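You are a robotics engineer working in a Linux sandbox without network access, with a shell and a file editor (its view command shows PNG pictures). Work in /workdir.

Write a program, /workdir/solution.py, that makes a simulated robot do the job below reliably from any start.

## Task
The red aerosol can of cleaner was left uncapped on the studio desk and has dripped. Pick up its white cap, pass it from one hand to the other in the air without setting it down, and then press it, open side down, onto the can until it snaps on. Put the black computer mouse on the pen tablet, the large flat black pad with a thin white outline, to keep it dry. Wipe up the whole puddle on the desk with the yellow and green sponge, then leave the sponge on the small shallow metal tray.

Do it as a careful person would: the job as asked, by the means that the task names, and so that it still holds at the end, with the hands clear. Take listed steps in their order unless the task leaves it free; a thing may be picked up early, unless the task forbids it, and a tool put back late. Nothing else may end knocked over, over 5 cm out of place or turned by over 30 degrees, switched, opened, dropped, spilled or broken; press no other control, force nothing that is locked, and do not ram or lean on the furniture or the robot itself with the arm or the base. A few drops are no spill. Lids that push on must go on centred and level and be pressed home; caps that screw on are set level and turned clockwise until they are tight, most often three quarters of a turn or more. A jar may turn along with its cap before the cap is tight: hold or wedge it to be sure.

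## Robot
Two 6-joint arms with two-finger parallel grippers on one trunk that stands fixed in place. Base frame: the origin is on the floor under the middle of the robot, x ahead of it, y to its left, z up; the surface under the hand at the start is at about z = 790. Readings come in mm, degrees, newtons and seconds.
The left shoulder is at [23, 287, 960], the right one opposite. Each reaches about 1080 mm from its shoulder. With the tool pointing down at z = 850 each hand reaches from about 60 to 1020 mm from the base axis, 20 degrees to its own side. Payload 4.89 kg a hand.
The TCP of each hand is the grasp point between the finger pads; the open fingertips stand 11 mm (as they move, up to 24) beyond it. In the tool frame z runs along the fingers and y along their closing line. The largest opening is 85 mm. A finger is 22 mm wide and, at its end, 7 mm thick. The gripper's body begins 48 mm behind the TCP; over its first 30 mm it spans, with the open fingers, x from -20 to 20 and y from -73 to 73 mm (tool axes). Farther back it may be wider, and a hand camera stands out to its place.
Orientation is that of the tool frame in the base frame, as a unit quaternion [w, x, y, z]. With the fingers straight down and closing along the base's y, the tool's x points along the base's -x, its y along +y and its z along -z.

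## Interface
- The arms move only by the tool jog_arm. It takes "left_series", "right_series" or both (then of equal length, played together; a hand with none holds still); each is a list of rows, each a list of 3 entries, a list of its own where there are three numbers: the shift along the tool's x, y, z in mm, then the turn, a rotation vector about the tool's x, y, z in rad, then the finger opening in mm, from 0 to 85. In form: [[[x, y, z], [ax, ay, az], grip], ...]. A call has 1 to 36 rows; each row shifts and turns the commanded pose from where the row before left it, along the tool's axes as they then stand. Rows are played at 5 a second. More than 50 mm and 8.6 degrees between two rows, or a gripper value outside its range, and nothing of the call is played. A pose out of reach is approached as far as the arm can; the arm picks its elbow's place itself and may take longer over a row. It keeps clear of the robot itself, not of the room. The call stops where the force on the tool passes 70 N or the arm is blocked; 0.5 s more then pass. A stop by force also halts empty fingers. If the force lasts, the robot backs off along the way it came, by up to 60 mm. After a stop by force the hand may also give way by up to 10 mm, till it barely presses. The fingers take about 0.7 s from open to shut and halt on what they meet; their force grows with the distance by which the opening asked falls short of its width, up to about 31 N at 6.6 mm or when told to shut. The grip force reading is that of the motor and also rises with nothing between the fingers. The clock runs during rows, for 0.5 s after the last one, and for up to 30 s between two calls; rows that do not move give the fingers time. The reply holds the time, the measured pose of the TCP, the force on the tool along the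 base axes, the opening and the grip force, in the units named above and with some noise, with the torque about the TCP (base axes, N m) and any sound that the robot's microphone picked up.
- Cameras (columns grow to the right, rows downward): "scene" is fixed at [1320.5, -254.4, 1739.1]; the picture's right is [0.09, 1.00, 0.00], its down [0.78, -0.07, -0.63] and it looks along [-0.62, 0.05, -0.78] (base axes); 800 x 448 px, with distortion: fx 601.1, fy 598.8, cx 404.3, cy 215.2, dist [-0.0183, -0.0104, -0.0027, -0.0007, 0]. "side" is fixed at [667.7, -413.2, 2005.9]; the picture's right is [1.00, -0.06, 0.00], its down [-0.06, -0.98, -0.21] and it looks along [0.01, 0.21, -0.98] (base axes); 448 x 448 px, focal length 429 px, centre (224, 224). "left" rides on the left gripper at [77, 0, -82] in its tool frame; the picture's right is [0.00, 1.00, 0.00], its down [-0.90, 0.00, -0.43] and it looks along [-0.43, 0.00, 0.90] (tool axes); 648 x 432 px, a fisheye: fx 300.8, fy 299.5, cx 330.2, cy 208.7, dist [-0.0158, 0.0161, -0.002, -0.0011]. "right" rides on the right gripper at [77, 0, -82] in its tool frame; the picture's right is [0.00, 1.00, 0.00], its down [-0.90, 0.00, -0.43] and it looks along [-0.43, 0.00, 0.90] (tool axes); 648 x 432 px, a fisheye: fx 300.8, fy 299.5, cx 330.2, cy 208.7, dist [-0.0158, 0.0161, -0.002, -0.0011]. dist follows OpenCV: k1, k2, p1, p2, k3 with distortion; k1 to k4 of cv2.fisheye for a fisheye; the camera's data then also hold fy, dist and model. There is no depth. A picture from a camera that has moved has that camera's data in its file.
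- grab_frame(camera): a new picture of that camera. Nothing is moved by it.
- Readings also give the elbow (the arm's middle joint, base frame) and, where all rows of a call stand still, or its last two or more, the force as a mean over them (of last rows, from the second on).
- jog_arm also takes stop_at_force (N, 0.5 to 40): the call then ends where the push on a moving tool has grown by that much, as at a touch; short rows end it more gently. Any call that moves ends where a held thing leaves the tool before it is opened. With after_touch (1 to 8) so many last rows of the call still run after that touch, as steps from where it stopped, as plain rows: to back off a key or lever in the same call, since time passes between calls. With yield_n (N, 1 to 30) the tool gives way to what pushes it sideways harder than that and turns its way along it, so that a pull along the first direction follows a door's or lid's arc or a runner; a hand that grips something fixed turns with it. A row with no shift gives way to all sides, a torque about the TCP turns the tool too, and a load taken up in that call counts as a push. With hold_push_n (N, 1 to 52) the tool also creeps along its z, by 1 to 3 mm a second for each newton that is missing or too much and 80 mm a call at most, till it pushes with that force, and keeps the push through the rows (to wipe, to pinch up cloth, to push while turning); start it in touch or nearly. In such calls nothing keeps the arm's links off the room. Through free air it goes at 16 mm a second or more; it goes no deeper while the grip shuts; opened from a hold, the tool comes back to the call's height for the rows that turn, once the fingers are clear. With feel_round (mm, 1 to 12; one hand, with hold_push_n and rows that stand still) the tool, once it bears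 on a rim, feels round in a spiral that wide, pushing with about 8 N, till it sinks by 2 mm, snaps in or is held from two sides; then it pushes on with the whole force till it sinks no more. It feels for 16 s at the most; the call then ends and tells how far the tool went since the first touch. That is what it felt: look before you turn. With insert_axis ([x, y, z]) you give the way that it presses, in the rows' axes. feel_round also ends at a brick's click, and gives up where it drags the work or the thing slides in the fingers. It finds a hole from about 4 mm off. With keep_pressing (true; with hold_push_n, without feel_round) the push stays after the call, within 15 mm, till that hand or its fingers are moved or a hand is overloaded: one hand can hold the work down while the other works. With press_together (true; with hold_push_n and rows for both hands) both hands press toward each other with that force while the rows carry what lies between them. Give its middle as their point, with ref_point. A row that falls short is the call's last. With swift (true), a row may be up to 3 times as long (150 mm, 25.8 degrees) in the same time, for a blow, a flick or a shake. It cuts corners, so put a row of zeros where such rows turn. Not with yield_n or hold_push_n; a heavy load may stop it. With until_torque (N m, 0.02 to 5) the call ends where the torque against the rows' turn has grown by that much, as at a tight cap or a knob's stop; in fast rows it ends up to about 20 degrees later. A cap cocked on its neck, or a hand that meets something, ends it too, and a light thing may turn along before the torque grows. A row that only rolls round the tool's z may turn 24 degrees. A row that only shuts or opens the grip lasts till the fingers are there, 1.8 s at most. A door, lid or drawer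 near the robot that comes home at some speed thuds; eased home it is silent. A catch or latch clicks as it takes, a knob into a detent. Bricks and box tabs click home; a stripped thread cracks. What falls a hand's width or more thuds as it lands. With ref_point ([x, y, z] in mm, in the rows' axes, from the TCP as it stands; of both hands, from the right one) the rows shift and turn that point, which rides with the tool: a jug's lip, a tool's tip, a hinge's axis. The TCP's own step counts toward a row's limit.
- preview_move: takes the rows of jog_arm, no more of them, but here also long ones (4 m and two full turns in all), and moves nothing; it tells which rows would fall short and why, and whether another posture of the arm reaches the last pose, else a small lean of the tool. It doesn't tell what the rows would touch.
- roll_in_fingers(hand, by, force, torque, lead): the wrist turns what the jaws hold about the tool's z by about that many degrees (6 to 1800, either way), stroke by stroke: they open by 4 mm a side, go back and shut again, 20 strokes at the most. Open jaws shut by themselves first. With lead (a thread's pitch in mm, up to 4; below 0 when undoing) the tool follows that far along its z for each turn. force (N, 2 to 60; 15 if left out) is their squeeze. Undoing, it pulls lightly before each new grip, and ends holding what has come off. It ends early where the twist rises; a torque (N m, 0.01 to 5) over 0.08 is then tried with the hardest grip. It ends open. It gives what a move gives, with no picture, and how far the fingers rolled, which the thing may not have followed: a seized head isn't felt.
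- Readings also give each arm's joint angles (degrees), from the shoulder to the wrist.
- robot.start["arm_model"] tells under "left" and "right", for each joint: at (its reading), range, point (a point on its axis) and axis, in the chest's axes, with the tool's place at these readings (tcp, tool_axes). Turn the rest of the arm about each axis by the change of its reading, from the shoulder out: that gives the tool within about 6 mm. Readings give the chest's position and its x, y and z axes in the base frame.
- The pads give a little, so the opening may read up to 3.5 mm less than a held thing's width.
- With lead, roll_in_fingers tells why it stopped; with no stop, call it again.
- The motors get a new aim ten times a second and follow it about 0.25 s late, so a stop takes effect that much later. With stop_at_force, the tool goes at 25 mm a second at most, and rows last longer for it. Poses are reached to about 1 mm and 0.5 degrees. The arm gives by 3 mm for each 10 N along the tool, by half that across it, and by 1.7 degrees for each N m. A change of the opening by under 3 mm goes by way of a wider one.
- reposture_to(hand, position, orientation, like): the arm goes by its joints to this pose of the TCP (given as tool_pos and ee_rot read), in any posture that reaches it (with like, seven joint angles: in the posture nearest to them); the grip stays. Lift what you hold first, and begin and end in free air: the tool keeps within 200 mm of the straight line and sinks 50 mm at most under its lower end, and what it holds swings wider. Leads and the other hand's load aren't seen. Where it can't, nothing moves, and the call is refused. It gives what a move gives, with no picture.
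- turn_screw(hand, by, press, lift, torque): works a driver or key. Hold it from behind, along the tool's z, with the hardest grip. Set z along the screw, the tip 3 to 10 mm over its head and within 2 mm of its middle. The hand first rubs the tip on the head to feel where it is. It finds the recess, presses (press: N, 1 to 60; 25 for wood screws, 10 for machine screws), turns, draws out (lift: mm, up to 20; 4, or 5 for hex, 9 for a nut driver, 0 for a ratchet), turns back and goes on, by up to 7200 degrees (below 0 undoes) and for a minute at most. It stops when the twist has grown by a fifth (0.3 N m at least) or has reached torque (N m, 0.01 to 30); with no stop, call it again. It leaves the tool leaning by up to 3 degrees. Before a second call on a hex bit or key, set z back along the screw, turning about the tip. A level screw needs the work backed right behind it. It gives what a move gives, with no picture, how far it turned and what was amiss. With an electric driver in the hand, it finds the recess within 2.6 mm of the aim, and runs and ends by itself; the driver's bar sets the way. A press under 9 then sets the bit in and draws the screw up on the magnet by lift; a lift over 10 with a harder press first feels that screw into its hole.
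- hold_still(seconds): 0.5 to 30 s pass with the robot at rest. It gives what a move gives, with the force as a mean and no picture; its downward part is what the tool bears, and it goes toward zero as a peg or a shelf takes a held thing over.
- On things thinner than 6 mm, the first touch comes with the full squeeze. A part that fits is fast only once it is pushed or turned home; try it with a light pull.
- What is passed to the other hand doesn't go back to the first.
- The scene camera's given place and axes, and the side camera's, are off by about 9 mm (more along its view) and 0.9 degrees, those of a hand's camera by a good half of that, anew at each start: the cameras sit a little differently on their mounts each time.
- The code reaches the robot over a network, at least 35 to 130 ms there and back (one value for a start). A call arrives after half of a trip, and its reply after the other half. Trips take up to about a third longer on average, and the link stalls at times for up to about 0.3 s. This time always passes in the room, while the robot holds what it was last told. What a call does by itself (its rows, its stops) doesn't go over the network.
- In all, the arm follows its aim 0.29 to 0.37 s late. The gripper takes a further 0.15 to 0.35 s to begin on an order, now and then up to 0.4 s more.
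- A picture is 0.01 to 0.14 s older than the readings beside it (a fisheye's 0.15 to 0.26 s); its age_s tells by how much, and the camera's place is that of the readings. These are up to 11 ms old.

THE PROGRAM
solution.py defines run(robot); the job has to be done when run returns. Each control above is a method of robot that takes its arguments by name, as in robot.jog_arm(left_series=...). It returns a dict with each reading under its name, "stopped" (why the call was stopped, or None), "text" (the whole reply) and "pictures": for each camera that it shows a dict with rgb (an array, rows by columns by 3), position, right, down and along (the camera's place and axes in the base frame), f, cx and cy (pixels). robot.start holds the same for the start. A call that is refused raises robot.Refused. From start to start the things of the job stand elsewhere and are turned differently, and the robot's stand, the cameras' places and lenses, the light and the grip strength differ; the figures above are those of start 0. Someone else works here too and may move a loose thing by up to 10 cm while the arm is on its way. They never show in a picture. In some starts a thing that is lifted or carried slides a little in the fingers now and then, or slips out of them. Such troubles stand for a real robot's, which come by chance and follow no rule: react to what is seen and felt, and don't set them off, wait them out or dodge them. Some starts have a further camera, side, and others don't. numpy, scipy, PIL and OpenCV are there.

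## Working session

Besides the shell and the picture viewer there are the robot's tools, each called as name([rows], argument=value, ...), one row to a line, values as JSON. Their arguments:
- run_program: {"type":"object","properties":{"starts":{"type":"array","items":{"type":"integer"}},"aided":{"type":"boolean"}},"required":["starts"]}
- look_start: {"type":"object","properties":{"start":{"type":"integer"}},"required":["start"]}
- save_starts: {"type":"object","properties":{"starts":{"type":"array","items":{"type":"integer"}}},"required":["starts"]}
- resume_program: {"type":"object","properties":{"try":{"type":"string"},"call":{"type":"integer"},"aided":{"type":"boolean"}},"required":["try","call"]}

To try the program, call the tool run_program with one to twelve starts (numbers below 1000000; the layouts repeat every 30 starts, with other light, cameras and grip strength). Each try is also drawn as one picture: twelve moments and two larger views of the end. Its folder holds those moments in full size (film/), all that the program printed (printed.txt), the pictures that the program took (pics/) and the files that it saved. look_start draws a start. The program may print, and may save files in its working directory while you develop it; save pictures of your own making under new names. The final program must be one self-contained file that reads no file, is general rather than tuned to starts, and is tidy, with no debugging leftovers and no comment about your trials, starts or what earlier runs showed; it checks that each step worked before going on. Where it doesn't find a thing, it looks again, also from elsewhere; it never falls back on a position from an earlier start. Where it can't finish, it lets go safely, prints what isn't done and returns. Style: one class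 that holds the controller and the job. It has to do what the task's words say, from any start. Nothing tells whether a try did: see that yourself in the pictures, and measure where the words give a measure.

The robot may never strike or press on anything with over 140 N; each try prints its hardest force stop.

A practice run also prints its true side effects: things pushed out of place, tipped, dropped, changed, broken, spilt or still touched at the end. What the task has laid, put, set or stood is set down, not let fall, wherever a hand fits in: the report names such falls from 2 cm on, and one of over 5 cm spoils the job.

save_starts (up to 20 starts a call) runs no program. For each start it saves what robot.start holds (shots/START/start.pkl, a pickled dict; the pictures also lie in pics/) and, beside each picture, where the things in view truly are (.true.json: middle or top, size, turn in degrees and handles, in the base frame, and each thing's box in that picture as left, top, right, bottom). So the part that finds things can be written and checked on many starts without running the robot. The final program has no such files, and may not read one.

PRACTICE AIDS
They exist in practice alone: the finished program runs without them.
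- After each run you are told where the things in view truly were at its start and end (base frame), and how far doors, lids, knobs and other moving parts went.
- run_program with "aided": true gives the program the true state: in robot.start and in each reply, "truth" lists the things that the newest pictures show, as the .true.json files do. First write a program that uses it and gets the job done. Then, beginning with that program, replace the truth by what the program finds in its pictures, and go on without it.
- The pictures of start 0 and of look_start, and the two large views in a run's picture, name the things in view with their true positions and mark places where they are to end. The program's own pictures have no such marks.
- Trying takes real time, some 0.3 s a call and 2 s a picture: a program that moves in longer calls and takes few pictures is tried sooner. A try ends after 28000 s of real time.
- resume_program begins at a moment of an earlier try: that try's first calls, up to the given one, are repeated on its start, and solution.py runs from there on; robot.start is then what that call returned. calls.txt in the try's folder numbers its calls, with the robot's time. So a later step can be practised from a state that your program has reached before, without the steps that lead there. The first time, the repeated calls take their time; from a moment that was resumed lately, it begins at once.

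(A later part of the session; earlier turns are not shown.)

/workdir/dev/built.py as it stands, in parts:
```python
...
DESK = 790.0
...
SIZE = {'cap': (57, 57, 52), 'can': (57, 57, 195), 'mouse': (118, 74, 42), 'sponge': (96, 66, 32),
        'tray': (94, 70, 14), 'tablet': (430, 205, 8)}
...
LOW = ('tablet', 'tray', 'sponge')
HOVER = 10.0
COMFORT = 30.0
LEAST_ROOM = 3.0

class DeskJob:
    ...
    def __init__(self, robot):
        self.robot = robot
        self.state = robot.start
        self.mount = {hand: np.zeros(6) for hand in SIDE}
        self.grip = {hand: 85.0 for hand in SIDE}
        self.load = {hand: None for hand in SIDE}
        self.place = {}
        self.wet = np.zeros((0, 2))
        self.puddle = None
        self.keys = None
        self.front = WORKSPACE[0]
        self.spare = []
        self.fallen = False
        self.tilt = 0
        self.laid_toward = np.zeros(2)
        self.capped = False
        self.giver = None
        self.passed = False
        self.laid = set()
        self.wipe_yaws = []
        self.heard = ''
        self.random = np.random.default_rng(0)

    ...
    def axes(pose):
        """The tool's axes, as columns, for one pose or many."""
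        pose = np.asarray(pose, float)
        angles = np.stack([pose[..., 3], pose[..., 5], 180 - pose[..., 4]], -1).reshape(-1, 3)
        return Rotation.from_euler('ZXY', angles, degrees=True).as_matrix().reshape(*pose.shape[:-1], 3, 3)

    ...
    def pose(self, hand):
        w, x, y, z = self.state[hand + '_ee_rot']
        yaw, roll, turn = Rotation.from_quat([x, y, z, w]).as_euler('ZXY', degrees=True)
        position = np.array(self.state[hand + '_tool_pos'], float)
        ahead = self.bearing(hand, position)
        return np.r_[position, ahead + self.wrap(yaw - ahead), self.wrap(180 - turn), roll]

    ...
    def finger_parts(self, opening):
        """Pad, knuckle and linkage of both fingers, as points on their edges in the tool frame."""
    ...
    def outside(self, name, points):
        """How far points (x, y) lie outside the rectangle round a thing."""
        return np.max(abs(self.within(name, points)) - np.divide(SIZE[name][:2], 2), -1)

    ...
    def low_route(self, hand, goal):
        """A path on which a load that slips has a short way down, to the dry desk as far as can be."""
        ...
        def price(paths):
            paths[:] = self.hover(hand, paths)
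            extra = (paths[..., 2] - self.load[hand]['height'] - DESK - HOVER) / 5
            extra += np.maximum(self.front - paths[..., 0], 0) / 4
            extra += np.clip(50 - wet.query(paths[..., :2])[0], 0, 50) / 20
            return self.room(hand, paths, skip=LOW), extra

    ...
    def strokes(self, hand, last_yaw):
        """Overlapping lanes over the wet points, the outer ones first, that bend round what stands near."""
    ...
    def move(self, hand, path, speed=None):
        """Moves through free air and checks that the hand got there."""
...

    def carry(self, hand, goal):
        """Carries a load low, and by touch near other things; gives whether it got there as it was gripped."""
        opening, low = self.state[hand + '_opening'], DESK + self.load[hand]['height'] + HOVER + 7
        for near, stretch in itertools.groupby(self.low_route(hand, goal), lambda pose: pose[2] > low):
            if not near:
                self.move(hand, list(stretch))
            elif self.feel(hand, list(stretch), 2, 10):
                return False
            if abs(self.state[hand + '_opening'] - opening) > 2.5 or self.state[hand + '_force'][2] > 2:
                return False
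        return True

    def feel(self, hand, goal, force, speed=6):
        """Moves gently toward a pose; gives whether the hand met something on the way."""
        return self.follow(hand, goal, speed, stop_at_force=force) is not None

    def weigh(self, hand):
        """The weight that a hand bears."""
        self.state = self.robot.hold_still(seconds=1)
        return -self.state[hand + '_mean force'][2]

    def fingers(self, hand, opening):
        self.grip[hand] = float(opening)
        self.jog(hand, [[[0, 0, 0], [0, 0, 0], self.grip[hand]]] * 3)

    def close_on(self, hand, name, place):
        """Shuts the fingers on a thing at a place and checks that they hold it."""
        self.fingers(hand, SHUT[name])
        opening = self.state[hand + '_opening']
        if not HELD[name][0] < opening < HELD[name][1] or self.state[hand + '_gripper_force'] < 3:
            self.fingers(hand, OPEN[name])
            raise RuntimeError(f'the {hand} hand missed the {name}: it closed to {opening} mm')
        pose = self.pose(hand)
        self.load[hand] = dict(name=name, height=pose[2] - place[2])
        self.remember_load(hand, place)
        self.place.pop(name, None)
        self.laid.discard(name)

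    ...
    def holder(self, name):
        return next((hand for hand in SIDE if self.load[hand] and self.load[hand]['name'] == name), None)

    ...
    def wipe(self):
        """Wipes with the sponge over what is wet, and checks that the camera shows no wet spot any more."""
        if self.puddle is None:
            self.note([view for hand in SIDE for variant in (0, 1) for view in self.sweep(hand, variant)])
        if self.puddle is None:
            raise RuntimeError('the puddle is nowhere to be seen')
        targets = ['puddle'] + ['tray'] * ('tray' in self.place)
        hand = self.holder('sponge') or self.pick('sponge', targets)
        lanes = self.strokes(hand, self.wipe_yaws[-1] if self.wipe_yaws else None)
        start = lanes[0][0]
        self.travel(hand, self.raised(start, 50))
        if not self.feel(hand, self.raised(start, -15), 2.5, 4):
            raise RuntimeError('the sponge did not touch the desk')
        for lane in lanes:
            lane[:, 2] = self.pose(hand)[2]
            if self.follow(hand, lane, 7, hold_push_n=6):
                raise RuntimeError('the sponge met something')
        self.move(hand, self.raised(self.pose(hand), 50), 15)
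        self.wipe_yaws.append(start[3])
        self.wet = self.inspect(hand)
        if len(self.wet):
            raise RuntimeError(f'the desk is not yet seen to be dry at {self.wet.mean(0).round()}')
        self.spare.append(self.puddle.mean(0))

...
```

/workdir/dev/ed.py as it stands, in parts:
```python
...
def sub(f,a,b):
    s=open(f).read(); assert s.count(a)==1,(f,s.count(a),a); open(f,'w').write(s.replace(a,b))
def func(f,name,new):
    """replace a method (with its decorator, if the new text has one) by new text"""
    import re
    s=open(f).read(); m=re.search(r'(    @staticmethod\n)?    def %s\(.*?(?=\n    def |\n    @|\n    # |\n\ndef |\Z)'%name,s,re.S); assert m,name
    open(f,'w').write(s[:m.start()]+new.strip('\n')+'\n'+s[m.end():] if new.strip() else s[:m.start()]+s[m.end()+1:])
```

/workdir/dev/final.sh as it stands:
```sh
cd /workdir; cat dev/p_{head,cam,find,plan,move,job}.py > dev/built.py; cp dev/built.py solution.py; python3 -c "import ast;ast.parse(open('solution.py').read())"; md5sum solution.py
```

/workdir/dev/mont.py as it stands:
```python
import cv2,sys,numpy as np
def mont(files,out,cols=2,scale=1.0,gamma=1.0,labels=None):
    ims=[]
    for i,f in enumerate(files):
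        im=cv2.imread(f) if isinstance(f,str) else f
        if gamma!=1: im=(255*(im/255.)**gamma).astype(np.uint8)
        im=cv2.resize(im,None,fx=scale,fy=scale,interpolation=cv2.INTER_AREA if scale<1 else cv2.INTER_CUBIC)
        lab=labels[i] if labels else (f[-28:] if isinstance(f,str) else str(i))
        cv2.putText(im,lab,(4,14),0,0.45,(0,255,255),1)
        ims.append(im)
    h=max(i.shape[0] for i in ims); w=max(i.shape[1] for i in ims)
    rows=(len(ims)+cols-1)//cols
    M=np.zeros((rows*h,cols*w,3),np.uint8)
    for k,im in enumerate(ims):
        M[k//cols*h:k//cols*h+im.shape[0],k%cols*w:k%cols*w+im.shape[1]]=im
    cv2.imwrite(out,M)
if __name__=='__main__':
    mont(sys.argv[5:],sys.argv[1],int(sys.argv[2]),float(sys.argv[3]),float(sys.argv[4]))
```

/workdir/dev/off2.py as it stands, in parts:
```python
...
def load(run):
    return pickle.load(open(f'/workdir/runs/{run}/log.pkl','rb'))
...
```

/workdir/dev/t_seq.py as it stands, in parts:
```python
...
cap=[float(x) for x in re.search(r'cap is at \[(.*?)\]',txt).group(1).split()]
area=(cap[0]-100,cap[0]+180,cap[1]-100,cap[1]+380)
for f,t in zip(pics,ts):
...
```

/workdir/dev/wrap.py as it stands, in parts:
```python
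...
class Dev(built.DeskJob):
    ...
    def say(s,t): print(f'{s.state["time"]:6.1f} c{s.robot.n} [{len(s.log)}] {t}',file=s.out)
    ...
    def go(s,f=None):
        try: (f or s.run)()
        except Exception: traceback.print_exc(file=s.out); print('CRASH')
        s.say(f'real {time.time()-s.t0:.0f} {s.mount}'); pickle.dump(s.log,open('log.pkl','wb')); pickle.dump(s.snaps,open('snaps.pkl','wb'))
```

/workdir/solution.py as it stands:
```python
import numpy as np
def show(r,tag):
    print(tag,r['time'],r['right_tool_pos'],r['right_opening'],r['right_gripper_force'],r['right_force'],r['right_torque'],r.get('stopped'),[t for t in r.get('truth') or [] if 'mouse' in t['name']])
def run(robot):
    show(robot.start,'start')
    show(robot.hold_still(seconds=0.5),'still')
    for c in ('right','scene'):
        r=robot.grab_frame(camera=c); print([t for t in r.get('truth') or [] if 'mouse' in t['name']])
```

View /workdir/dev/m1.png

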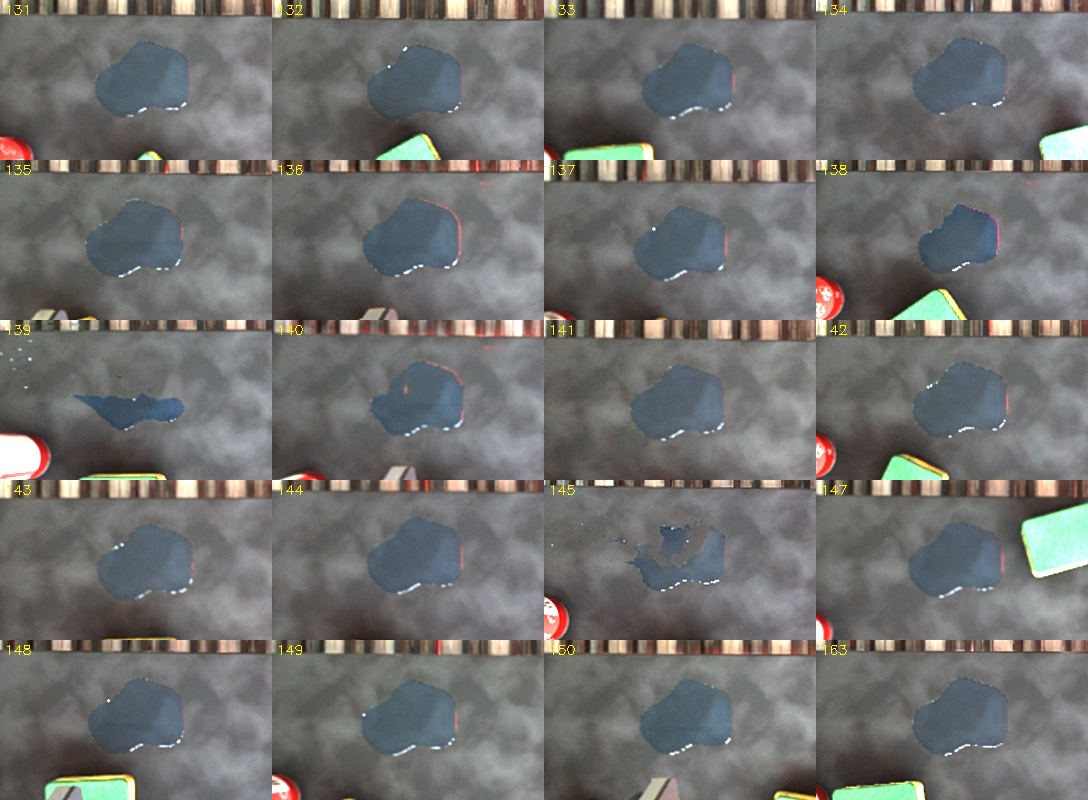

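```bash
cd /workdir; ls runs/037_start145/pics; cat runs/037_start145/calls.txt | tail -8; python3 - <<'END'
import cv2,glob,numpy as np
fs=sorted(glob.glob('/workdir/runs/037_start145/pics/*right.png'))
fs2=sorted(glob.glob('/workdir/runs/035_start145/pics/*.png'))
print(fs, [f[-14:] for f in fs2])
ims=[cv2.imread(fs[-1])]
ims=[np.clip(255*(i/255.)**0.55,0,255).astype(np.uint8) for i in ims]
cv2.imwrite('/workdir/dev/m1.png',cv2.resize(np.hstack(ims),None,fx=1.5,fy=1.5))
END
```

```text
080_right.json
080_right.png
081_scene.json
081_scene.png
55 136.7 s grab_frame
56 140.4 s jog_arm
57 142.7 s jog_arm
58 144.0 s jog_arm
59 152.4 s jog_arm
60 153.5 s hold_still
61 153.7 s grab_frame
62 153.8 s grab_frame
['/workdir/runs/037_start145/pics/080_right.png'] ['s/000_left.png', '/000_right.png', '/000_scene.png', 's/000_side.png', '/002_right.png', '/005_right.png', '/007_right.png', 's/010_left.png', 's/012_left.png', 's/015_left.png', 's/019_left.png', 's/021_left.png', 's/030_left.png', '/031_right.png', 's/041_left.png', 's/045_left.png', '/046_right.png', 's/056_left.png', 's/060_left.png', '/064_right.png', '/068_right.png', '/070_right.png', '/079_right.png', '/082_right.png', '/084_right.png', '/092_right.png', '/097_right.png', '/099_right.png', '/102_right.png', 's/106_left.png', '/112_right.png', 's/116_left.png', 's/123_left.png', 's/125_left.png', 's/147_left.png', 's/149_left.png', 's/158_left.png', '/163_right.png', '/165_right.png']
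```

View /workdir/dev/m1.png

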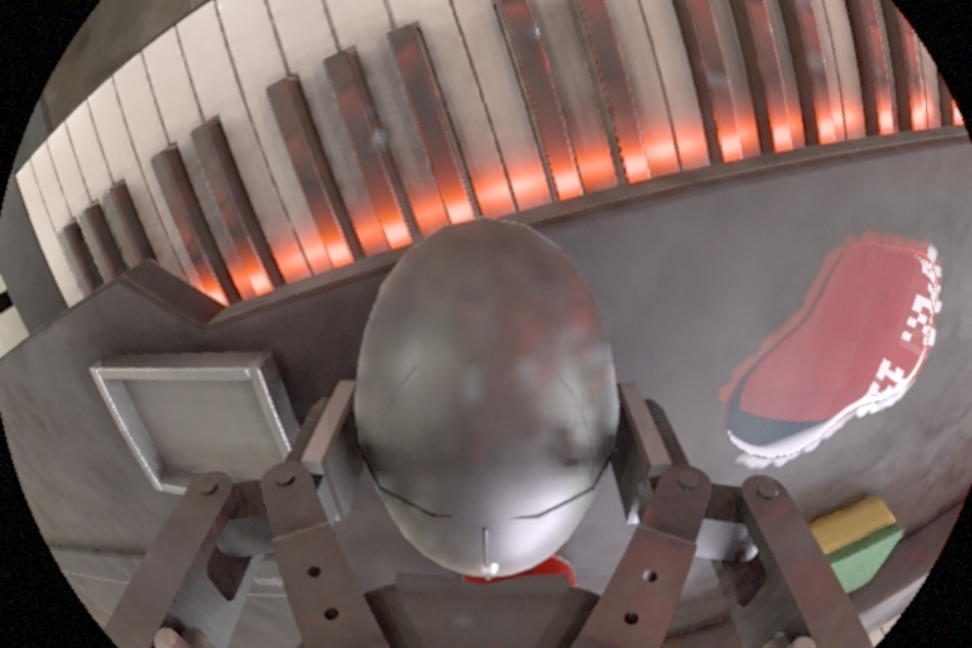

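```bash
cd /workdir; grep -l -E "mouse (has shifted|slipped)" runs/*/out.txt runs/*/printed.txt 2>/dev/null; echo; for f in $(grep -l -E "mouse (has shifted|slipped)" runs/*/out.txt); do echo "== $f"; grep -v "  find" $f | grep -B3 -A3 -E "mouse (has shifted|slipped)" | cut -c1-200; done | head -120; grep -h -E "mouse (has shifted|slipped|is set|is now)" runs/03[01]_start{124,138,139,140,146}/printed.txt
```

```text
runs/012_start24/out.txt
runs/015_start32/out.txt
runs/015_start35/out.txt
runs/015_start46/out.txt
runs/015_start50/out.txt
runs/016_start46/out.txt
runs/018_start35/out.txt
runs/019_start73/out.txt
runs/023_start109/printed.txt
runs/030_start124/printed.txt
runs/030_start146/printed.txt
runs/031_start138/printed.txt
runs/031_start139/printed.txt
runs/031_start140/printed.txt
runs/035_start143/printed.txt
runs/035_start145/printed.txt

== runs/012_start24/out.txt
 108.3 c44 [16] done: cap pressed onto the can
 135.3 c50 [17]   grip right [716.1 273.3 811.8  71.5  20.2  -0.2] 72.8 41.5
 149.7 c52 [17]   right [ 626.9 -223.9  887.    17.2   12.9    0.4] F[-0.6, 0.4, 0.1] stopped in row 28 (right hand): the held thing left the tool 
 149.7 c52 [17] the mouse slipped out of the right hand
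 172.3 c60 [19]   grip right [ 634.3 -212.4  808.5   26.1    0.     0. ] 73.6 41.5
 174.8 c61 [19]   right [ 632.9 -213.5  867.4   26.1    0.2   -0.1] F[0.7, -0.1, -0.5] stopped in row 7 (right hand): the held thing left the tool; 
 174.8 c61 [19] the mouse slipped out of the right hand
 190.7 c67 [20]   grip right [ 630.5 -210.4  808.2   29.9   -0.    -0.1] 73.9 41.8
 208.8 c72 [21]   right [ 677.1 -586.6  816.    30.1    0.1   -0. ] F[0.0, -0.2, 0.5] stopped in row 25 (right hand): the force on the tool change 
 212.9 c74 [21] the mouse is set down at [ 677. -587.]
== runs/015_start32/out.txt
 116.9 c47 [18] done: cap pressed onto the can
 141.4 c55 [21]   grip right [611.1 275.9 808.9  81.9  10.   -0. ] 73.5 39.3
 157.1 c57 [21]   right [504.9  24.8 827.1  97.7  10.5  -0.1] F[-0.1, 0.6, 0.3] stopped in row 22 (right hand): the held thing left the tool 
 157.1 c57 [21] the mouse slipped out of the right hand
 164.0 c60 [22] the mouse is now at [499. 108.]
 180.8 c68 [25]   grip right [498.5 106.9 807.8  97.5  -0.   -0.2] 73.9 40.0
 204.8 c72 [25]   right [ 702.3 -390.3  819.9   29.9   -0.1    0. ] F[-0.5, -0.4, 0.2] stopped in row 12 (right hand): the force on the tool change 
== runs/015_start35/out.txt
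 119.7 c46 [17]   cap on can 0.96 [ 0.   0.  -1.1  0.   3.1  1.1]
 119.7 c46 [17] done: cap pressed onto the can
 140.9 c54 [20]   grip right [647.9 239.1 809.5   5.8   9.4   0.1] 73.3 43.4
 161.1 c56 [20] the mouse slipped out of the right hand
 167.6 c59 [21] the mouse is now at [ 840. -263.]
 188.7 c66 [23]   right [ 521.4 -435.2 1128.6   13.3   -1.7    0.2] F[0.1, -0.7, 0.0] stopped in row 14 (right hand): the held thing left the tool thud
 188.7 c66 [23] the right hand did not get to [ 450. -480. 1150.    0.    0.    0.]: stopped in row 14 (right hand): the held thing left the tool; the commanded pose is now the measured one
== runs/015_start46/out.txt
 117.9 c49 [19] done: cap pressed onto the can
 141.0 c57 [22]   grip right [630.4 204.6 807.5   5.6   0.1   0.1] 74.0 31.9
 157.8 c59 [22]   right [ 727.9 -398.7  850.3   -8.4   -0.1    0.2] F[0.2, 1.1, 25.4] stopped in row 34 (right hand): the held thing left the tool 
 157.8 c59 [22] the mouse slipped out of the right hand
 159.1 c60 [22]   right [ 725.2 -398.6  857.    -8.4   -0.7    0.4] F[0.3, 0.2, -1.1] stopped in row 4 (right hand): the held thing left the tool; 
 163.6 c62 [23] the mouse is now at [ 689. -389.]
 173.3 c64 [23]   right [ 687.9 -388.   855.7    0.    -0.1   -0.1] F[-0.7, 0.2, 1.6] stopped in row 27 (right hand): the force on the tool change 
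--
 183.5 c68 [24] the mouse is now at [ 670. -401.]
 199.7 c76 [27]   grip right [ 669.8 -399.7  809.9  -23.1   20.1   -0.4] 73.1 30.9
 205.0 c78 [27]   right [ 761.3 -427.3  840.2  -27.8   20.1   -0. ] F[-1.8, 1.5, 1.4] stopped in row 7 (right hand): the held thing left the tool; 
 205.0 c78 [27] the mouse slipped out of the right hand
 211.7 c81 [28] the mouse is now at [ 675. -404.]
 222.4 c83 [28]   right [ 674.6 -403.8  855.8    0.1    0.     0. ] F[0.6, -0.7, 0.9] stopped in row 29 (right hand): the force on the tool change 
 222.4 c83 [28]   drag [ 674.6 -403.8  855.8    0.1    0.     0. ] [ 640.1 -464.4  855.8    0.     0.     0. ] [0.6, -0.7, 0.9]
== runs/015_start50/out.txt
 123.2 c50 [19] done: cap pressed onto the can
 149.3 c58 [22]   grip right [750.8 198.2 807.9  18.5   9.9  -0.1] 73.5 23.6
 167.9 c60 [22]   right [ 667.4 -418.6  857.5   29.3   10.5   -0.1] F[-3.0, 1.1, 17.7] stopped in row 34 (right hand): the held thing left the tool 
 167.9 c60 [22] the mouse slipped out of the right hand
 190.4 c71 [26]   grip right [ 675.7 -413.   813.6   31.6   -0.1    0. ] 73.7 23.5
 199.6 c74 [26]   right [ 709.8 -614.1  813.7   30.3    0.1    0.2] F[0.2, 0.4, 0.5] stopped in row 13 (right hand): the force on the tool change 
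 201.1 c75 [26] the mouse is set down at [ 710. -614.]
== runs/016_start46/out.txt
                ~~~~~~~~~~~^^^^^^^^^^^^^^^
  File "/workdir/dev/built.py", line 802, in jog
    raise RuntimeError(f'the {name} slipped out of the {hand} hand')
RuntimeError: the mouse slipped out of the right hand
 153.5 c59 [0] real 24 {'left': array([ -1. ,   1. , -12.5,   0.2,   0. ,  -0.4]), 'right': array([-0.4,  0.2, -0.1,  0.5,  0. , -0.6])}
== runs/018_start35/out.txt
 157.4 c58 [2]   pose [603.1 100.7 825.7  -7.9   9.4   0.1] rel [-3.5  0.8  2.3] tilt 1 gf 40.6 F [0.8, -0.1, -0.9]
 157.4 c58 [2]   carry 0.52 0.48 4.8 72.8 False
 159.3 c59 [2]   right [601.   88.7 828.4  -9.9  10.1   0.2] F[-0.1, 0.4, 3.8] stopped in row 4 (right hand): the force on the tool changed 
 159.3 c59 [2] the mouse has shifted in the fingers or touched something
 161.5 c60 [2] the mouse is set down at [601.  89.]
 181.2 c70 [5]   grip right [608.7  88.9 807.1 -10.4   0.   -0.1] 73.9 42.7
 182.5 c72 [6]   pose [609.7  89.2 816.1 -10.4   0.   -0.1] rel [-3.3  0.4 -3.9] tilt 0 gf 43.5 F [1.0, 0.2, -1.3]
--
 207.3 c78 [9]   carry 0.36 0.40 7.6 73.9 True
 212.9 c80 [10]   pose [ 716.2 -285.8  828.3   -4.7   -0.     0.1] rel [-2.8  0.  -3.7] tilt 0 gf 43.4 F [0.5, 0.4, -1.2]
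 212.9 c80 [10]   carry 0.36 0.41 9.6 73.9 True
 212.9 c80 [10] the mouse has shifted in the fingers or touched something
 215.4 c81 [10]   right [ 717.  -285.3  819.1   -4.7   -0.1    0.1] F[0.1, 0.5, 0.5] stopped in row 7 (right hand): the force on the tool changed 
 217.1 c82 [10] the mouse is set down at [ 717. -285.]
 234.1 c90 [13]   grip right [ 718.5 -285.6  816.3   -2.6   -0.1   -0.1] 73.6 43.1
== runs/019_start73/out.txt
 184.1 c72 [28]   cap on can 0.94 [-0.6  0.8 -0.3  0.   1.2  0.2]
 184.1 c72 [28] done: press the cap onto the can
 225.2 c86 [32]   grip right [670.5 266.3 807.7  17.4   9.9   0.1] 74.0 30.9
 242.3 c89 [32] the mouse slipped out of the right hand
 249.0 c92 [33] the mouse is now at [572. 186.]
 264.3 c99 [35]   grip right [573.9 185.8 806.9  60.7  -0.3   0. ] 73.7 31.3
 294.1 c105 [36]   right [ 751.7 -389.8  815.    30.2   -0.1   -0.2] F[-0.7, -0.4, -0.1] stopped in row 9 (right hand): the force on the tool changed 
 162.0 s: the mouse slipped out of the right hand
 168.1 s: the mouse is now at [545. 129.]
 198.3 s: the mouse has shifted in the fingers or touched something
 201.1 s: the mouse is set down at [ 587. -138.]
 205.1 s: the mouse is now at [ 592. -115.]
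 247.8 s: the mouse is set down at [ 750. -391.]
 156.8 s: the mouse has shifted in the fingers or touched something
 159.4 s: the mouse is set down at [ 608. -233.]
 200.4 s: the mouse is set down at [ 749. -390.]
 156.1 s: the mouse has shifted in the fingers or touched something
 158.3 s: the mouse is set down at [ 573. -246.]
 162.3 s: the mouse is now at [ 566. -232.]
 202.8 s: the mouse is set down at [ 750. -440.]
 145.6 s: the mouse slipped out of the right hand
 150.7 s: the mouse is now at [618. -50.]
 174.3 s: the mouse has shifted in the fingers or touched something
 177.6 s: the mouse is set down at [ 600. -332.]
 180.6 s: the mouse is now at [ 607. -316.]
 217.4 s: the mouse is set down at [ 710. -614.]
 164.3 s: the mouse has shifted in the fingers or touched something
 166.9 s: the mouse is set down at [ 658. -108.]
 171.1 s: the mouse is now at [ 637. -102.]
 221.0 s: the mouse is set down at [ 752. -387.]
```

```bash
cd /workdir; grep -v "  find" runs/018_start35/out.txt | cut -c1-170 | head -40; ls runs | grep -E "^01[6-8]"; for r in runs/016_* runs/017_*; do echo == $r; grep -E "rel|pose" $r/out.txt | cut -c1-170| head -20; done
```

```text
 141.4 c56 [1]   pose [647.9 240.2 818.9   5.9   9.7   0.1] rel [-3.3  0.5 -0.6] tilt 0 gf 43.4 F [-0.5, 1.2, -1.7]
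 157.4 c58 [2]   pose [603.1 100.7 825.7  -7.9   9.4   0.1] rel [-3.5  0.8  2.3] tilt 1 gf 40.6 F [0.8, -0.1, -0.9]
 157.4 c58 [2]   carry 0.52 0.48 4.8 72.8 False
 159.3 c59 [2]   right [601.   88.7 828.4  -9.9  10.1   0.2] F[-0.1, 0.4, 3.8] stopped in row 4 (right hand): the force on the tool changed 
 159.3 c59 [2] the mouse has shifted in the fingers or touched something
 161.5 c60 [2] the mouse is set down at [601.  89.]
 181.2 c70 [5]   grip right [608.7  88.9 807.1 -10.4   0.   -0.1] 73.9 42.7
 182.5 c72 [6]   pose [609.7  89.2 816.1 -10.4   0.   -0.1] rel [-3.3  0.4 -3.9] tilt 0 gf 43.5 F [1.0, 0.2, -1.3]
 196.5 c74 [7]   pose [593.  -10.1 822.4  -5.6   0.1  -0.2] rel [-3.   0.4 -3.6] tilt 0 gf 43.1 F [0.5, -0.8, -1.7]
 196.5 c74 [7]   carry 0.36 0.41 1.9 73.9 False
 201.8 c76 [8]   pose [ 603.2 -105.8  818.1   -0.8    0.3   -0.1] rel [-2.8 -0.2 -3.9] tilt 0 gf 43.7 F [1.0, 0.5, -1.4]
 201.8 c76 [8]   carry 0.36 0.37 6.3 73.9 True
 207.3 c78 [9]   pose [ 647.8 -199.1  827.9   -1.3   -0.5    0.1] rel [-3.2  0.2 -4.1] tilt 1 gf 43.1 F [-0.1, 0.8, -0.9]
 207.3 c78 [9]   carry 0.36 0.40 7.6 73.9 True
 212.9 c80 [10]   pose [ 716.2 -285.8  828.3   -4.7   -0.     0.1] rel [-2.8  0.  -3.7] tilt 0 gf 43.4 F [0.5, 0.4, -1.2]
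 212.9 c80 [10]   carry 0.36 0.41 9.6 73.9 True
 212.9 c80 [10] the mouse has shifted in the fingers or touched something
 215.4 c81 [10]   right [ 717.  -285.3  819.1   -4.7   -0.1    0.1] F[0.1, 0.5, 0.5] stopped in row 7 (right hand): the force on the tool changed 
 217.1 c82 [10] the mouse is set down at [ 717. -285.]
 234.1 c90 [13]   grip right [ 718.5 -285.6  816.3   -2.6   -0.1   -0.1] 73.6 43.1
 235.4 c92 [14]   pose [ 719.5 -286.2  825.9   -2.6    0.3    0.4] rel [-2.5  0.3 -3.1] tilt 1 gf 43.8 F [0.1, -0.2, -2.3]
 247.1 c94 [15]   pose [ 758.1 -335.4  829.7   -1.6   -0.2   -0. ] rel [-2.9 -0.5 -2.3] tilt 0 gf 44.1 F [0.4, -0.6, -1.8]
 247.1 c94 [15]   carry 0.41 0.46 3.7 73.6 True
 251.1 c96 [16]   pose [ 800.8 -389.6  829.1    0.5    0.2   -0. ] rel [-2.2 -0.4 -2.9] tilt 0 gf 43.5 F [0.4, -0.2, -1.2]
 251.1 c96 [16]   carry 0.41 0.49 3.1 73.6 True
 254.2 c97 [16]   right [ 800.3 -391.   816.3    0.5    0.2   -0.1] F[-0.1, -0.3, -0.3] stopped in row 8 (right hand): the force on the tool changed 
 255.9 c98 [16] the mouse is set down at [ 800. -391.]
 265.6 c104 [19] done: mouse
 265.6 c104 [19] real 228 {'left': array([ 2.3,  0.5, -2.1,  0.1,  0.2, -0.1]), 'right': array([ 1.6,  4.7,  2.7,  0.2,  0.3, -0. ])}
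016_start46
017_start46
018_start35
== runs/016_start46
 142.2 c58 [0]  pose [630.2 204.1 831.5   5.8   0.1  -0. ] rel [-2.8 -0.4 -3.5] tilt 0 yaw -84.0 open 73.9 gf 31.8 F [-0.1, 0.2, -0.3] T [-0.01, -0.02, 0.0]
 153.5 c59 [0]  pose [624.9 174.3 834.4  14.    0.1   0.1] rel [-2.2  0.2 -3.6] tilt 0 yaw -76.0 open 73.9 gf 1.1 F [0.1, -0.6, -2.1] T [-0.02, -0.03, 0.01]
    self.travel(hand, self.raised(pose, 22 if name == 'mouse' else 40))
== runs/017_start46
 154.7 c61 [2]   pose [611.4 113.1 823.5   4.8   0.1   0.1] rel [-2.8  1.7 -1.5] tilt 3 yaw -85.0 open 73.3 gf 30.2 F [0.8, -0.3, -1.1] T [-0.04, 0.0, 0.02]
 160.2 c63 [3]   pose [599.    1.4 823.9   8.3  -0.1   0. ] rel [-2.2  1.3 -2.1] tilt 4 yaw -81.0 open 73.3 gf 30.2 F [0.2, -0.1, -1.0] T [0.0, 0.02, 0.05]
 166.0 c65 [4]   pose [ 613.5 -116.9  818.1   14.8    0.6   -0.2] rel [-2.9  1.2 -1.9] tilt 4 yaw -75.0 open 73.3 gf 29.6 F [0.4, 0.1, -1.7] T [0.06, -0.02, 0.0]
 172.3 c67 [5]   pose [ 660.9 -234.5  828.2   19.1   -0.2    0.3] rel [-2.5  0.7 -1.8] tilt 3 yaw -71.0 open 73.3 gf 30.5 F [-0.4, 1.0, -1.3] T [-0.02, -0.01, 0.02]
 178.5 c69 [6]   pose [ 734.6 -341.8  828.6   17.4    0.     0.1] rel [-2.8  1.  -1.4] tilt 4 yaw -72.0 open 73.3 gf 29.8 F [0.1, -0.1, -1.1] T [0.04, 0.0, 0.0]
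 184.3 c71 [7]   pose [ 799.8 -441.   829.3   -0.1    0.1   -0.1] rel [-2.2  1.  -1.7] tilt 4 yaw -90.0 open 73.3 gf 29.4 F [0.2, 0.4, -1.2] T [0.02, 0.04, -0.02]
```

```bash
cd /workdir; cat runs/031_start139/printed.txt; ls runs/031_start139/pics | wc -l; sed -i 's/area=(cap\[0\]-100,cap\[0\]+180,cap\[1\]-100,cap\[1\]+380)/area=(cap[0]-120,cap[0]+160,cap[1]-220,cap[1]+260)/' dev/t_seq.py; python3 dev/t_seq.py 031_start139 150 400; grep -n "def find_puddle" -A75 dev/p_find.py
```

```text
  20.7 s: the can is at [ 666. -114.]
  20.7 s: the tablet is at [ 750. -440.]
  20.7 s: the tray is at [ 551. -411.]
  20.7 s: the cap is at [ 581. -130.]
  20.7 s: the mouse is at [524. 173.]
  20.7 s: the sponge is at [721.  10.]
  80.5 s: the cap is passed from the left hand to the right
  99.5 s: the cap has snapped on
 103.7 s: done: press the cap onto the can
 156.1 s: the mouse has shifted in the fingers or touched something
 158.3 s: the mouse is set down at [ 573. -246.]
 162.3 s: the mouse is now at [ 566. -232.]
 202.8 s: the mouse is set down at [ 750. -440.]
 212.3 s: done: put the mouse on the tablet
 320.6 s: done: wipe up the puddle
 345.8 s: the sponge is set down at [ 553. -409.]
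 355.9 s: done: put the sponge on the tray
The job is done.
76
241:    def find_puddle(self, views):
242-        """The wet points (x, y): a dark patch that is bluer than the desk all round it."""
243-        step = 3.0
244-        grid = self.grid(WORKSPACE, DESK, step)
245-        tint, seen = self.blend(views, 'tint', grid, 45)
246-        tint = cv2.GaussianBlur(tint, (0, 0), 0.8)
247-        blue = np.clip(128 + 200 * (tint[..., 2] - tint[..., 0]), 0, 255).astype(np.uint8)
248-        excess = (blue.astype(float) - cv2.medianBlur(blue, 71)) / 200
249-        dark = seen & (abs(tint[..., 1]) < 0.45)
250-        labels, count = ndimage.label(ndimage.binary_opening(dark & (excess > 0.13), iterations=2))
251-        best, wet = 0, np.zeros((0, 2))
252-        for label in range(1, count + 1):
253-            patch = labels == label
254-            if not 1200 < patch.sum() * step ** 2 < 30000:
255-                continue
256-            ring = ndimage.binary_dilation(patch, iterations=7) & ~ndimage.binary_dilation(patch, iterations=3)
257-            contrast = np.median(excess[patch]) - np.percentile(excess[ring], 75)
258-            merit = contrast * np.sqrt(patch.sum()) * (np.mean(dark[ring] & (abs(excess[ring]) < 0.1)) - 0.4)
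259-            if contrast > 0.1 and merit > best:
260-                best, wet = merit, grid[patch][:, :2]
261-        return wet
262-
263-    def find_residue(self, views, reach):
264-        """What is left of the puddle, with drops within reach of it, and the points of its place that are hidden."""
265-        step = 2.0
266-        low, high = self.puddle.min(0) - 130, self.puddle.max(0) + 130
267-        grid = self.grid((low[0], high[0], low[1], high[1]), DESK, step)
268-        tint, seen = self.blend([self.past_can(view) for view in views], 'tint', grid, 55)
269-        tint = cv2.GaussianBlur(tint, (0, 0), 0.7)
270-        distance = spatial.cKDTree(self.puddle).query(grid[..., :2])[0]
271-        dark = seen & (abs(tint[..., 1] - np.median(tint[seen & (distance < 30), 1])) < 0.4)
272-        blue = tint[..., 2] - tint[..., 0]
273-        patches = dark & (distance < 30) & (blue - np.median(blue[dark & (distance > 8) & (distance < 30)]) > 0.12)
274-        bare = ndimage.binary_erosion(seen & ndimage.binary_closing(dark, iterations=3), iterations=5)
275-        bare &= (distance < reach) & (grid[..., 0] > self.front - 25)
276-        for name in self.place:
277-            bare &= self.outside(name, grid) > 18
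278-        drops = bare & (np.ptp(tint - ndimage.median_filter(tint, (15, 15, 1)), axis=2) > 0.095)
279-        wet = ndimage.binary_opening(patches | drops, np.ones((2, 2)))
280-        return grid[wet][:, :2], grid[~seen & (distance < 4)][:, :2]
281-
282-    def find_keys(self, views):
283-        """The front corner (x, y) of the keyboard whose white keys stand behind the things."""
284-        grid = self.grid(WORKSPACE, DESK + 66, 2.0)
285-        white = ndimage.binary_opening(self.share(views, ('white',), grid) > 0.7, np.ones((8, 8)))
286-        white &= grid[..., 0] > self.place['can'][0]
287-        labels, count = ndimage.label(ndimage.binary_closing(white, np.ones((1, 9))))
288-        if count:
289-            keys = labels == 1 + np.argmax(np.bincount(labels.ravel())[1:])
290-            columns = keys.any(0)
291-            if columns.sum() > 75:
292-                return np.array([np.percentile(grid[keys.argmax(0), 0, 0][columns], 30), grid[0, columns, 1].min()])
293-        return None
```

View /workdir/dev/m1.png

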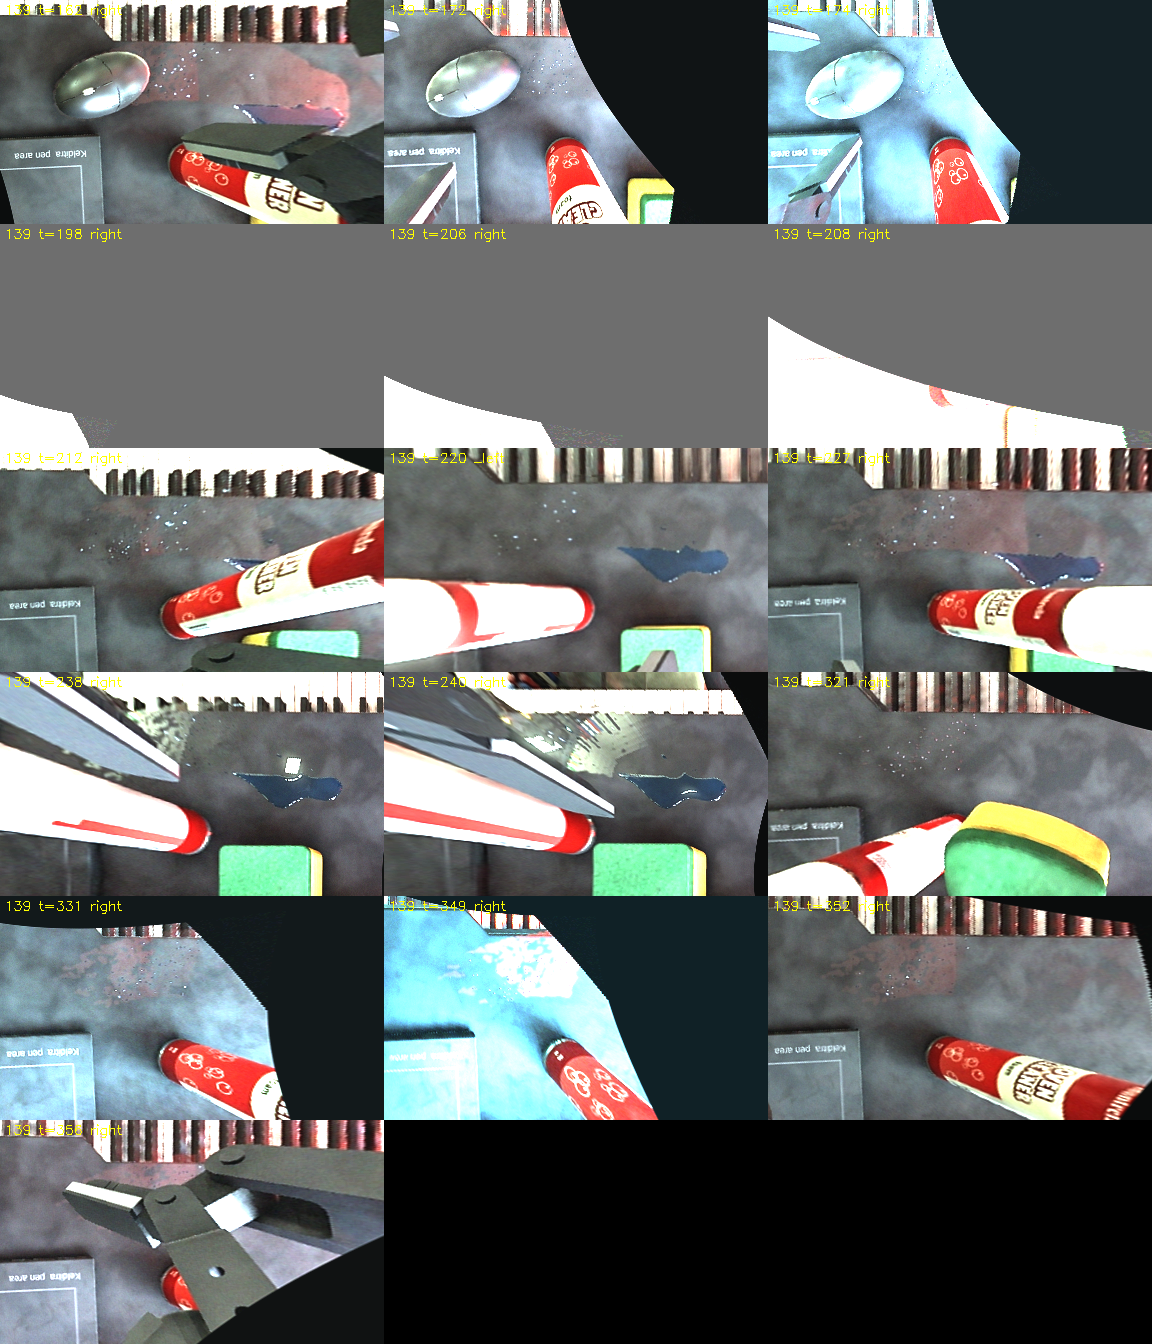

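```bash
cd /workdir; cat dev/ed.py; cat > dev/e1.py <<'END'
import sys; sys.path.insert(0,'/workdir/dev')
from ed import *
sub(H,"HOVER = 10.0\n","HOVER = 10.0\nOVER_PUDDLE = 15.0\n")
sub(H,"        self.puddle = None\n","        self.smear = np.zeros((0, 2))\n        self.puddle = None\n")
func(P,'hover','''    def rises(self, hand, poses):
        """How much higher a load has to go at these poses to clear the low things, and to clear the puddle."""
        points = np.r_[self.load[hand]['points'][36:72:2], *self.finger_parts(self.state[hand + '_opening'])[:2]]
        points = poses[..., None, :3] + points @ np.swapaxes(self.axes(poses), -1, -2)
        things, puddle = np.zeros((2, *poses.shape[:-1]))
        for name in set(LOW) & set(self.place):
            near = np.clip((32 - self.outside(name, points).min(-1)) / 20, 0, 1)
            things = np.maximum(things, near * (self.place[name][2] - DESK + SIZE[name][2] + 3))
        if len(self.wet):
            puddle = OVER_PUDDLE * np.clip((95 - spatial.cKDTree(self.wet).query(poses[..., :2])[0]) / 20, 0, 1)
        return things, puddle

    def hover(self, hand, poses):
        """The poses at the height where the load just clears the desk, the puddle and the low things."""
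        poses = np.array(poses, float)
        poses[..., 2] = DESK + self.load[hand]['height'] + HOVER + np.maximum(*self.rises(hand, poses))
        return poses
''')
sub(P,"np.r_[self.load[hand]['points'][36:72:2], *self.finger_parts(self.state[hand + '_opening'])[:2]]","np.vstack([self.load[hand]['points'][36:72:2], *self.finger_parts(self.state[hand + '_opening'])[:2]])")
sub(P,"0, 50) / 20\n","0, 50) / 40\n")
func(M,'carry','''    def carry(self, hand, goal):
        """Carries a load low, and by touch near other things; gives whether it got there as it was gripped.

        The puddle is crossed in one go. Unless the grip is the same afterward, the way beyond counts as smeared.
        """
        path = self.low_route(hand, goal)
        things, puddle = self.rises(hand, path)
        near, wet = things > 7, puddle == OVER_PUDDLE
        for stretch in np.split(np.arange(len(path)), 1 + np.flatnonzero(np.diff(np.where(wet, 2, near)))):
            smear = self.smear
            if wet[stretch[0]]:
                self.smear = np.r_[smear, self.track(hand, path[stretch[len(stretch) // 2:]])]
            if not near[stretch].any():
                self.move(hand, path[stretch])
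            elif self.feel(hand, path[stretch], 2, 10):
                return False
            if abs(self.state[hand + '_opening'] - self.load[hand]['width']) > 1.5 or self.state[hand + '_force'][2] > 2:
                return False
            self.smear = smear
        return True

    def track(self, hand, path):
        """Points (x, y) that a hand's load covers along a path."""
        points = path[:, None, :3] + self.load[hand]['points'][::7] @ np.swapaxes(self.axes(path), -1, -2)
        return points.reshape(-1, 3)[:, :2]
''')
sub(M,"dict(name=name, height=pose[2] - place[2])","dict(name=name, width=opening, height=pose[2] - place[2])")
sub(J,"        lanes = self.strokes(hand,","        self.wet, self.smear = np.r_[self.wet, self.smear], self.smear[:0]\n        lanes = self.strokes(hand,")
END
python3 dev/e1.py; bash dev/final.sh; awk 'length>120{print FILENAME": "FNR": "length}' solution.py
cat > dev/test_mouse.py <<'END'
import sys; sys.path.insert(0,'/workdir/dev')
import numpy as np
from wrap import Dev
class T(Dev):
    def jog(s,hand,rows,**o):
        try: return super().jog(hand,rows,**o)
        finally:
            if s.holder('mouse')==hand:
                s.say(f"   m {s.pose(hand)} open {s.state[hand+'_opening']} w {s.load[hand]['width']} gf {s.state[hand+'_gripper_force']} F {s.state[hand+'_force']} rows {len(rows)} {o} smear {len(s.smear)}")
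def run(robot):
    T(robot).go()
END
cp dev/test_mouse.py solution.py
```

```text
H,C,M,J,P,F=['/workdir/dev/p_%s.py'%n for n in('head','cam','move','job','plan','find')]
def sub(f,a,b):
    s=open(f).read(); assert s.count(a)==1,(f,s.count(a),a); open(f,'w').write(s.replace(a,b))
def func(f,name,new):
    """replace a method (with its decorator, if the new text has one) by new text"""
    import re
    s=open(f).read(); m=re.search(r'(    @staticmethod\n)?    def %s\(.*?(?=\n    def |\n    @|\n    # |\n\ndef |\Z)'%name,s,re.S); assert m,name
    open(f,'w').write(s[:m.start()]+new.strip('\n')+'\n'+s[m.end():] if new.strip() else s[:m.start()]+s[m.end()+1:])
2f62499ea72ebee9f69c129f63b67708  solution.py
solution.py: 987: 121
```

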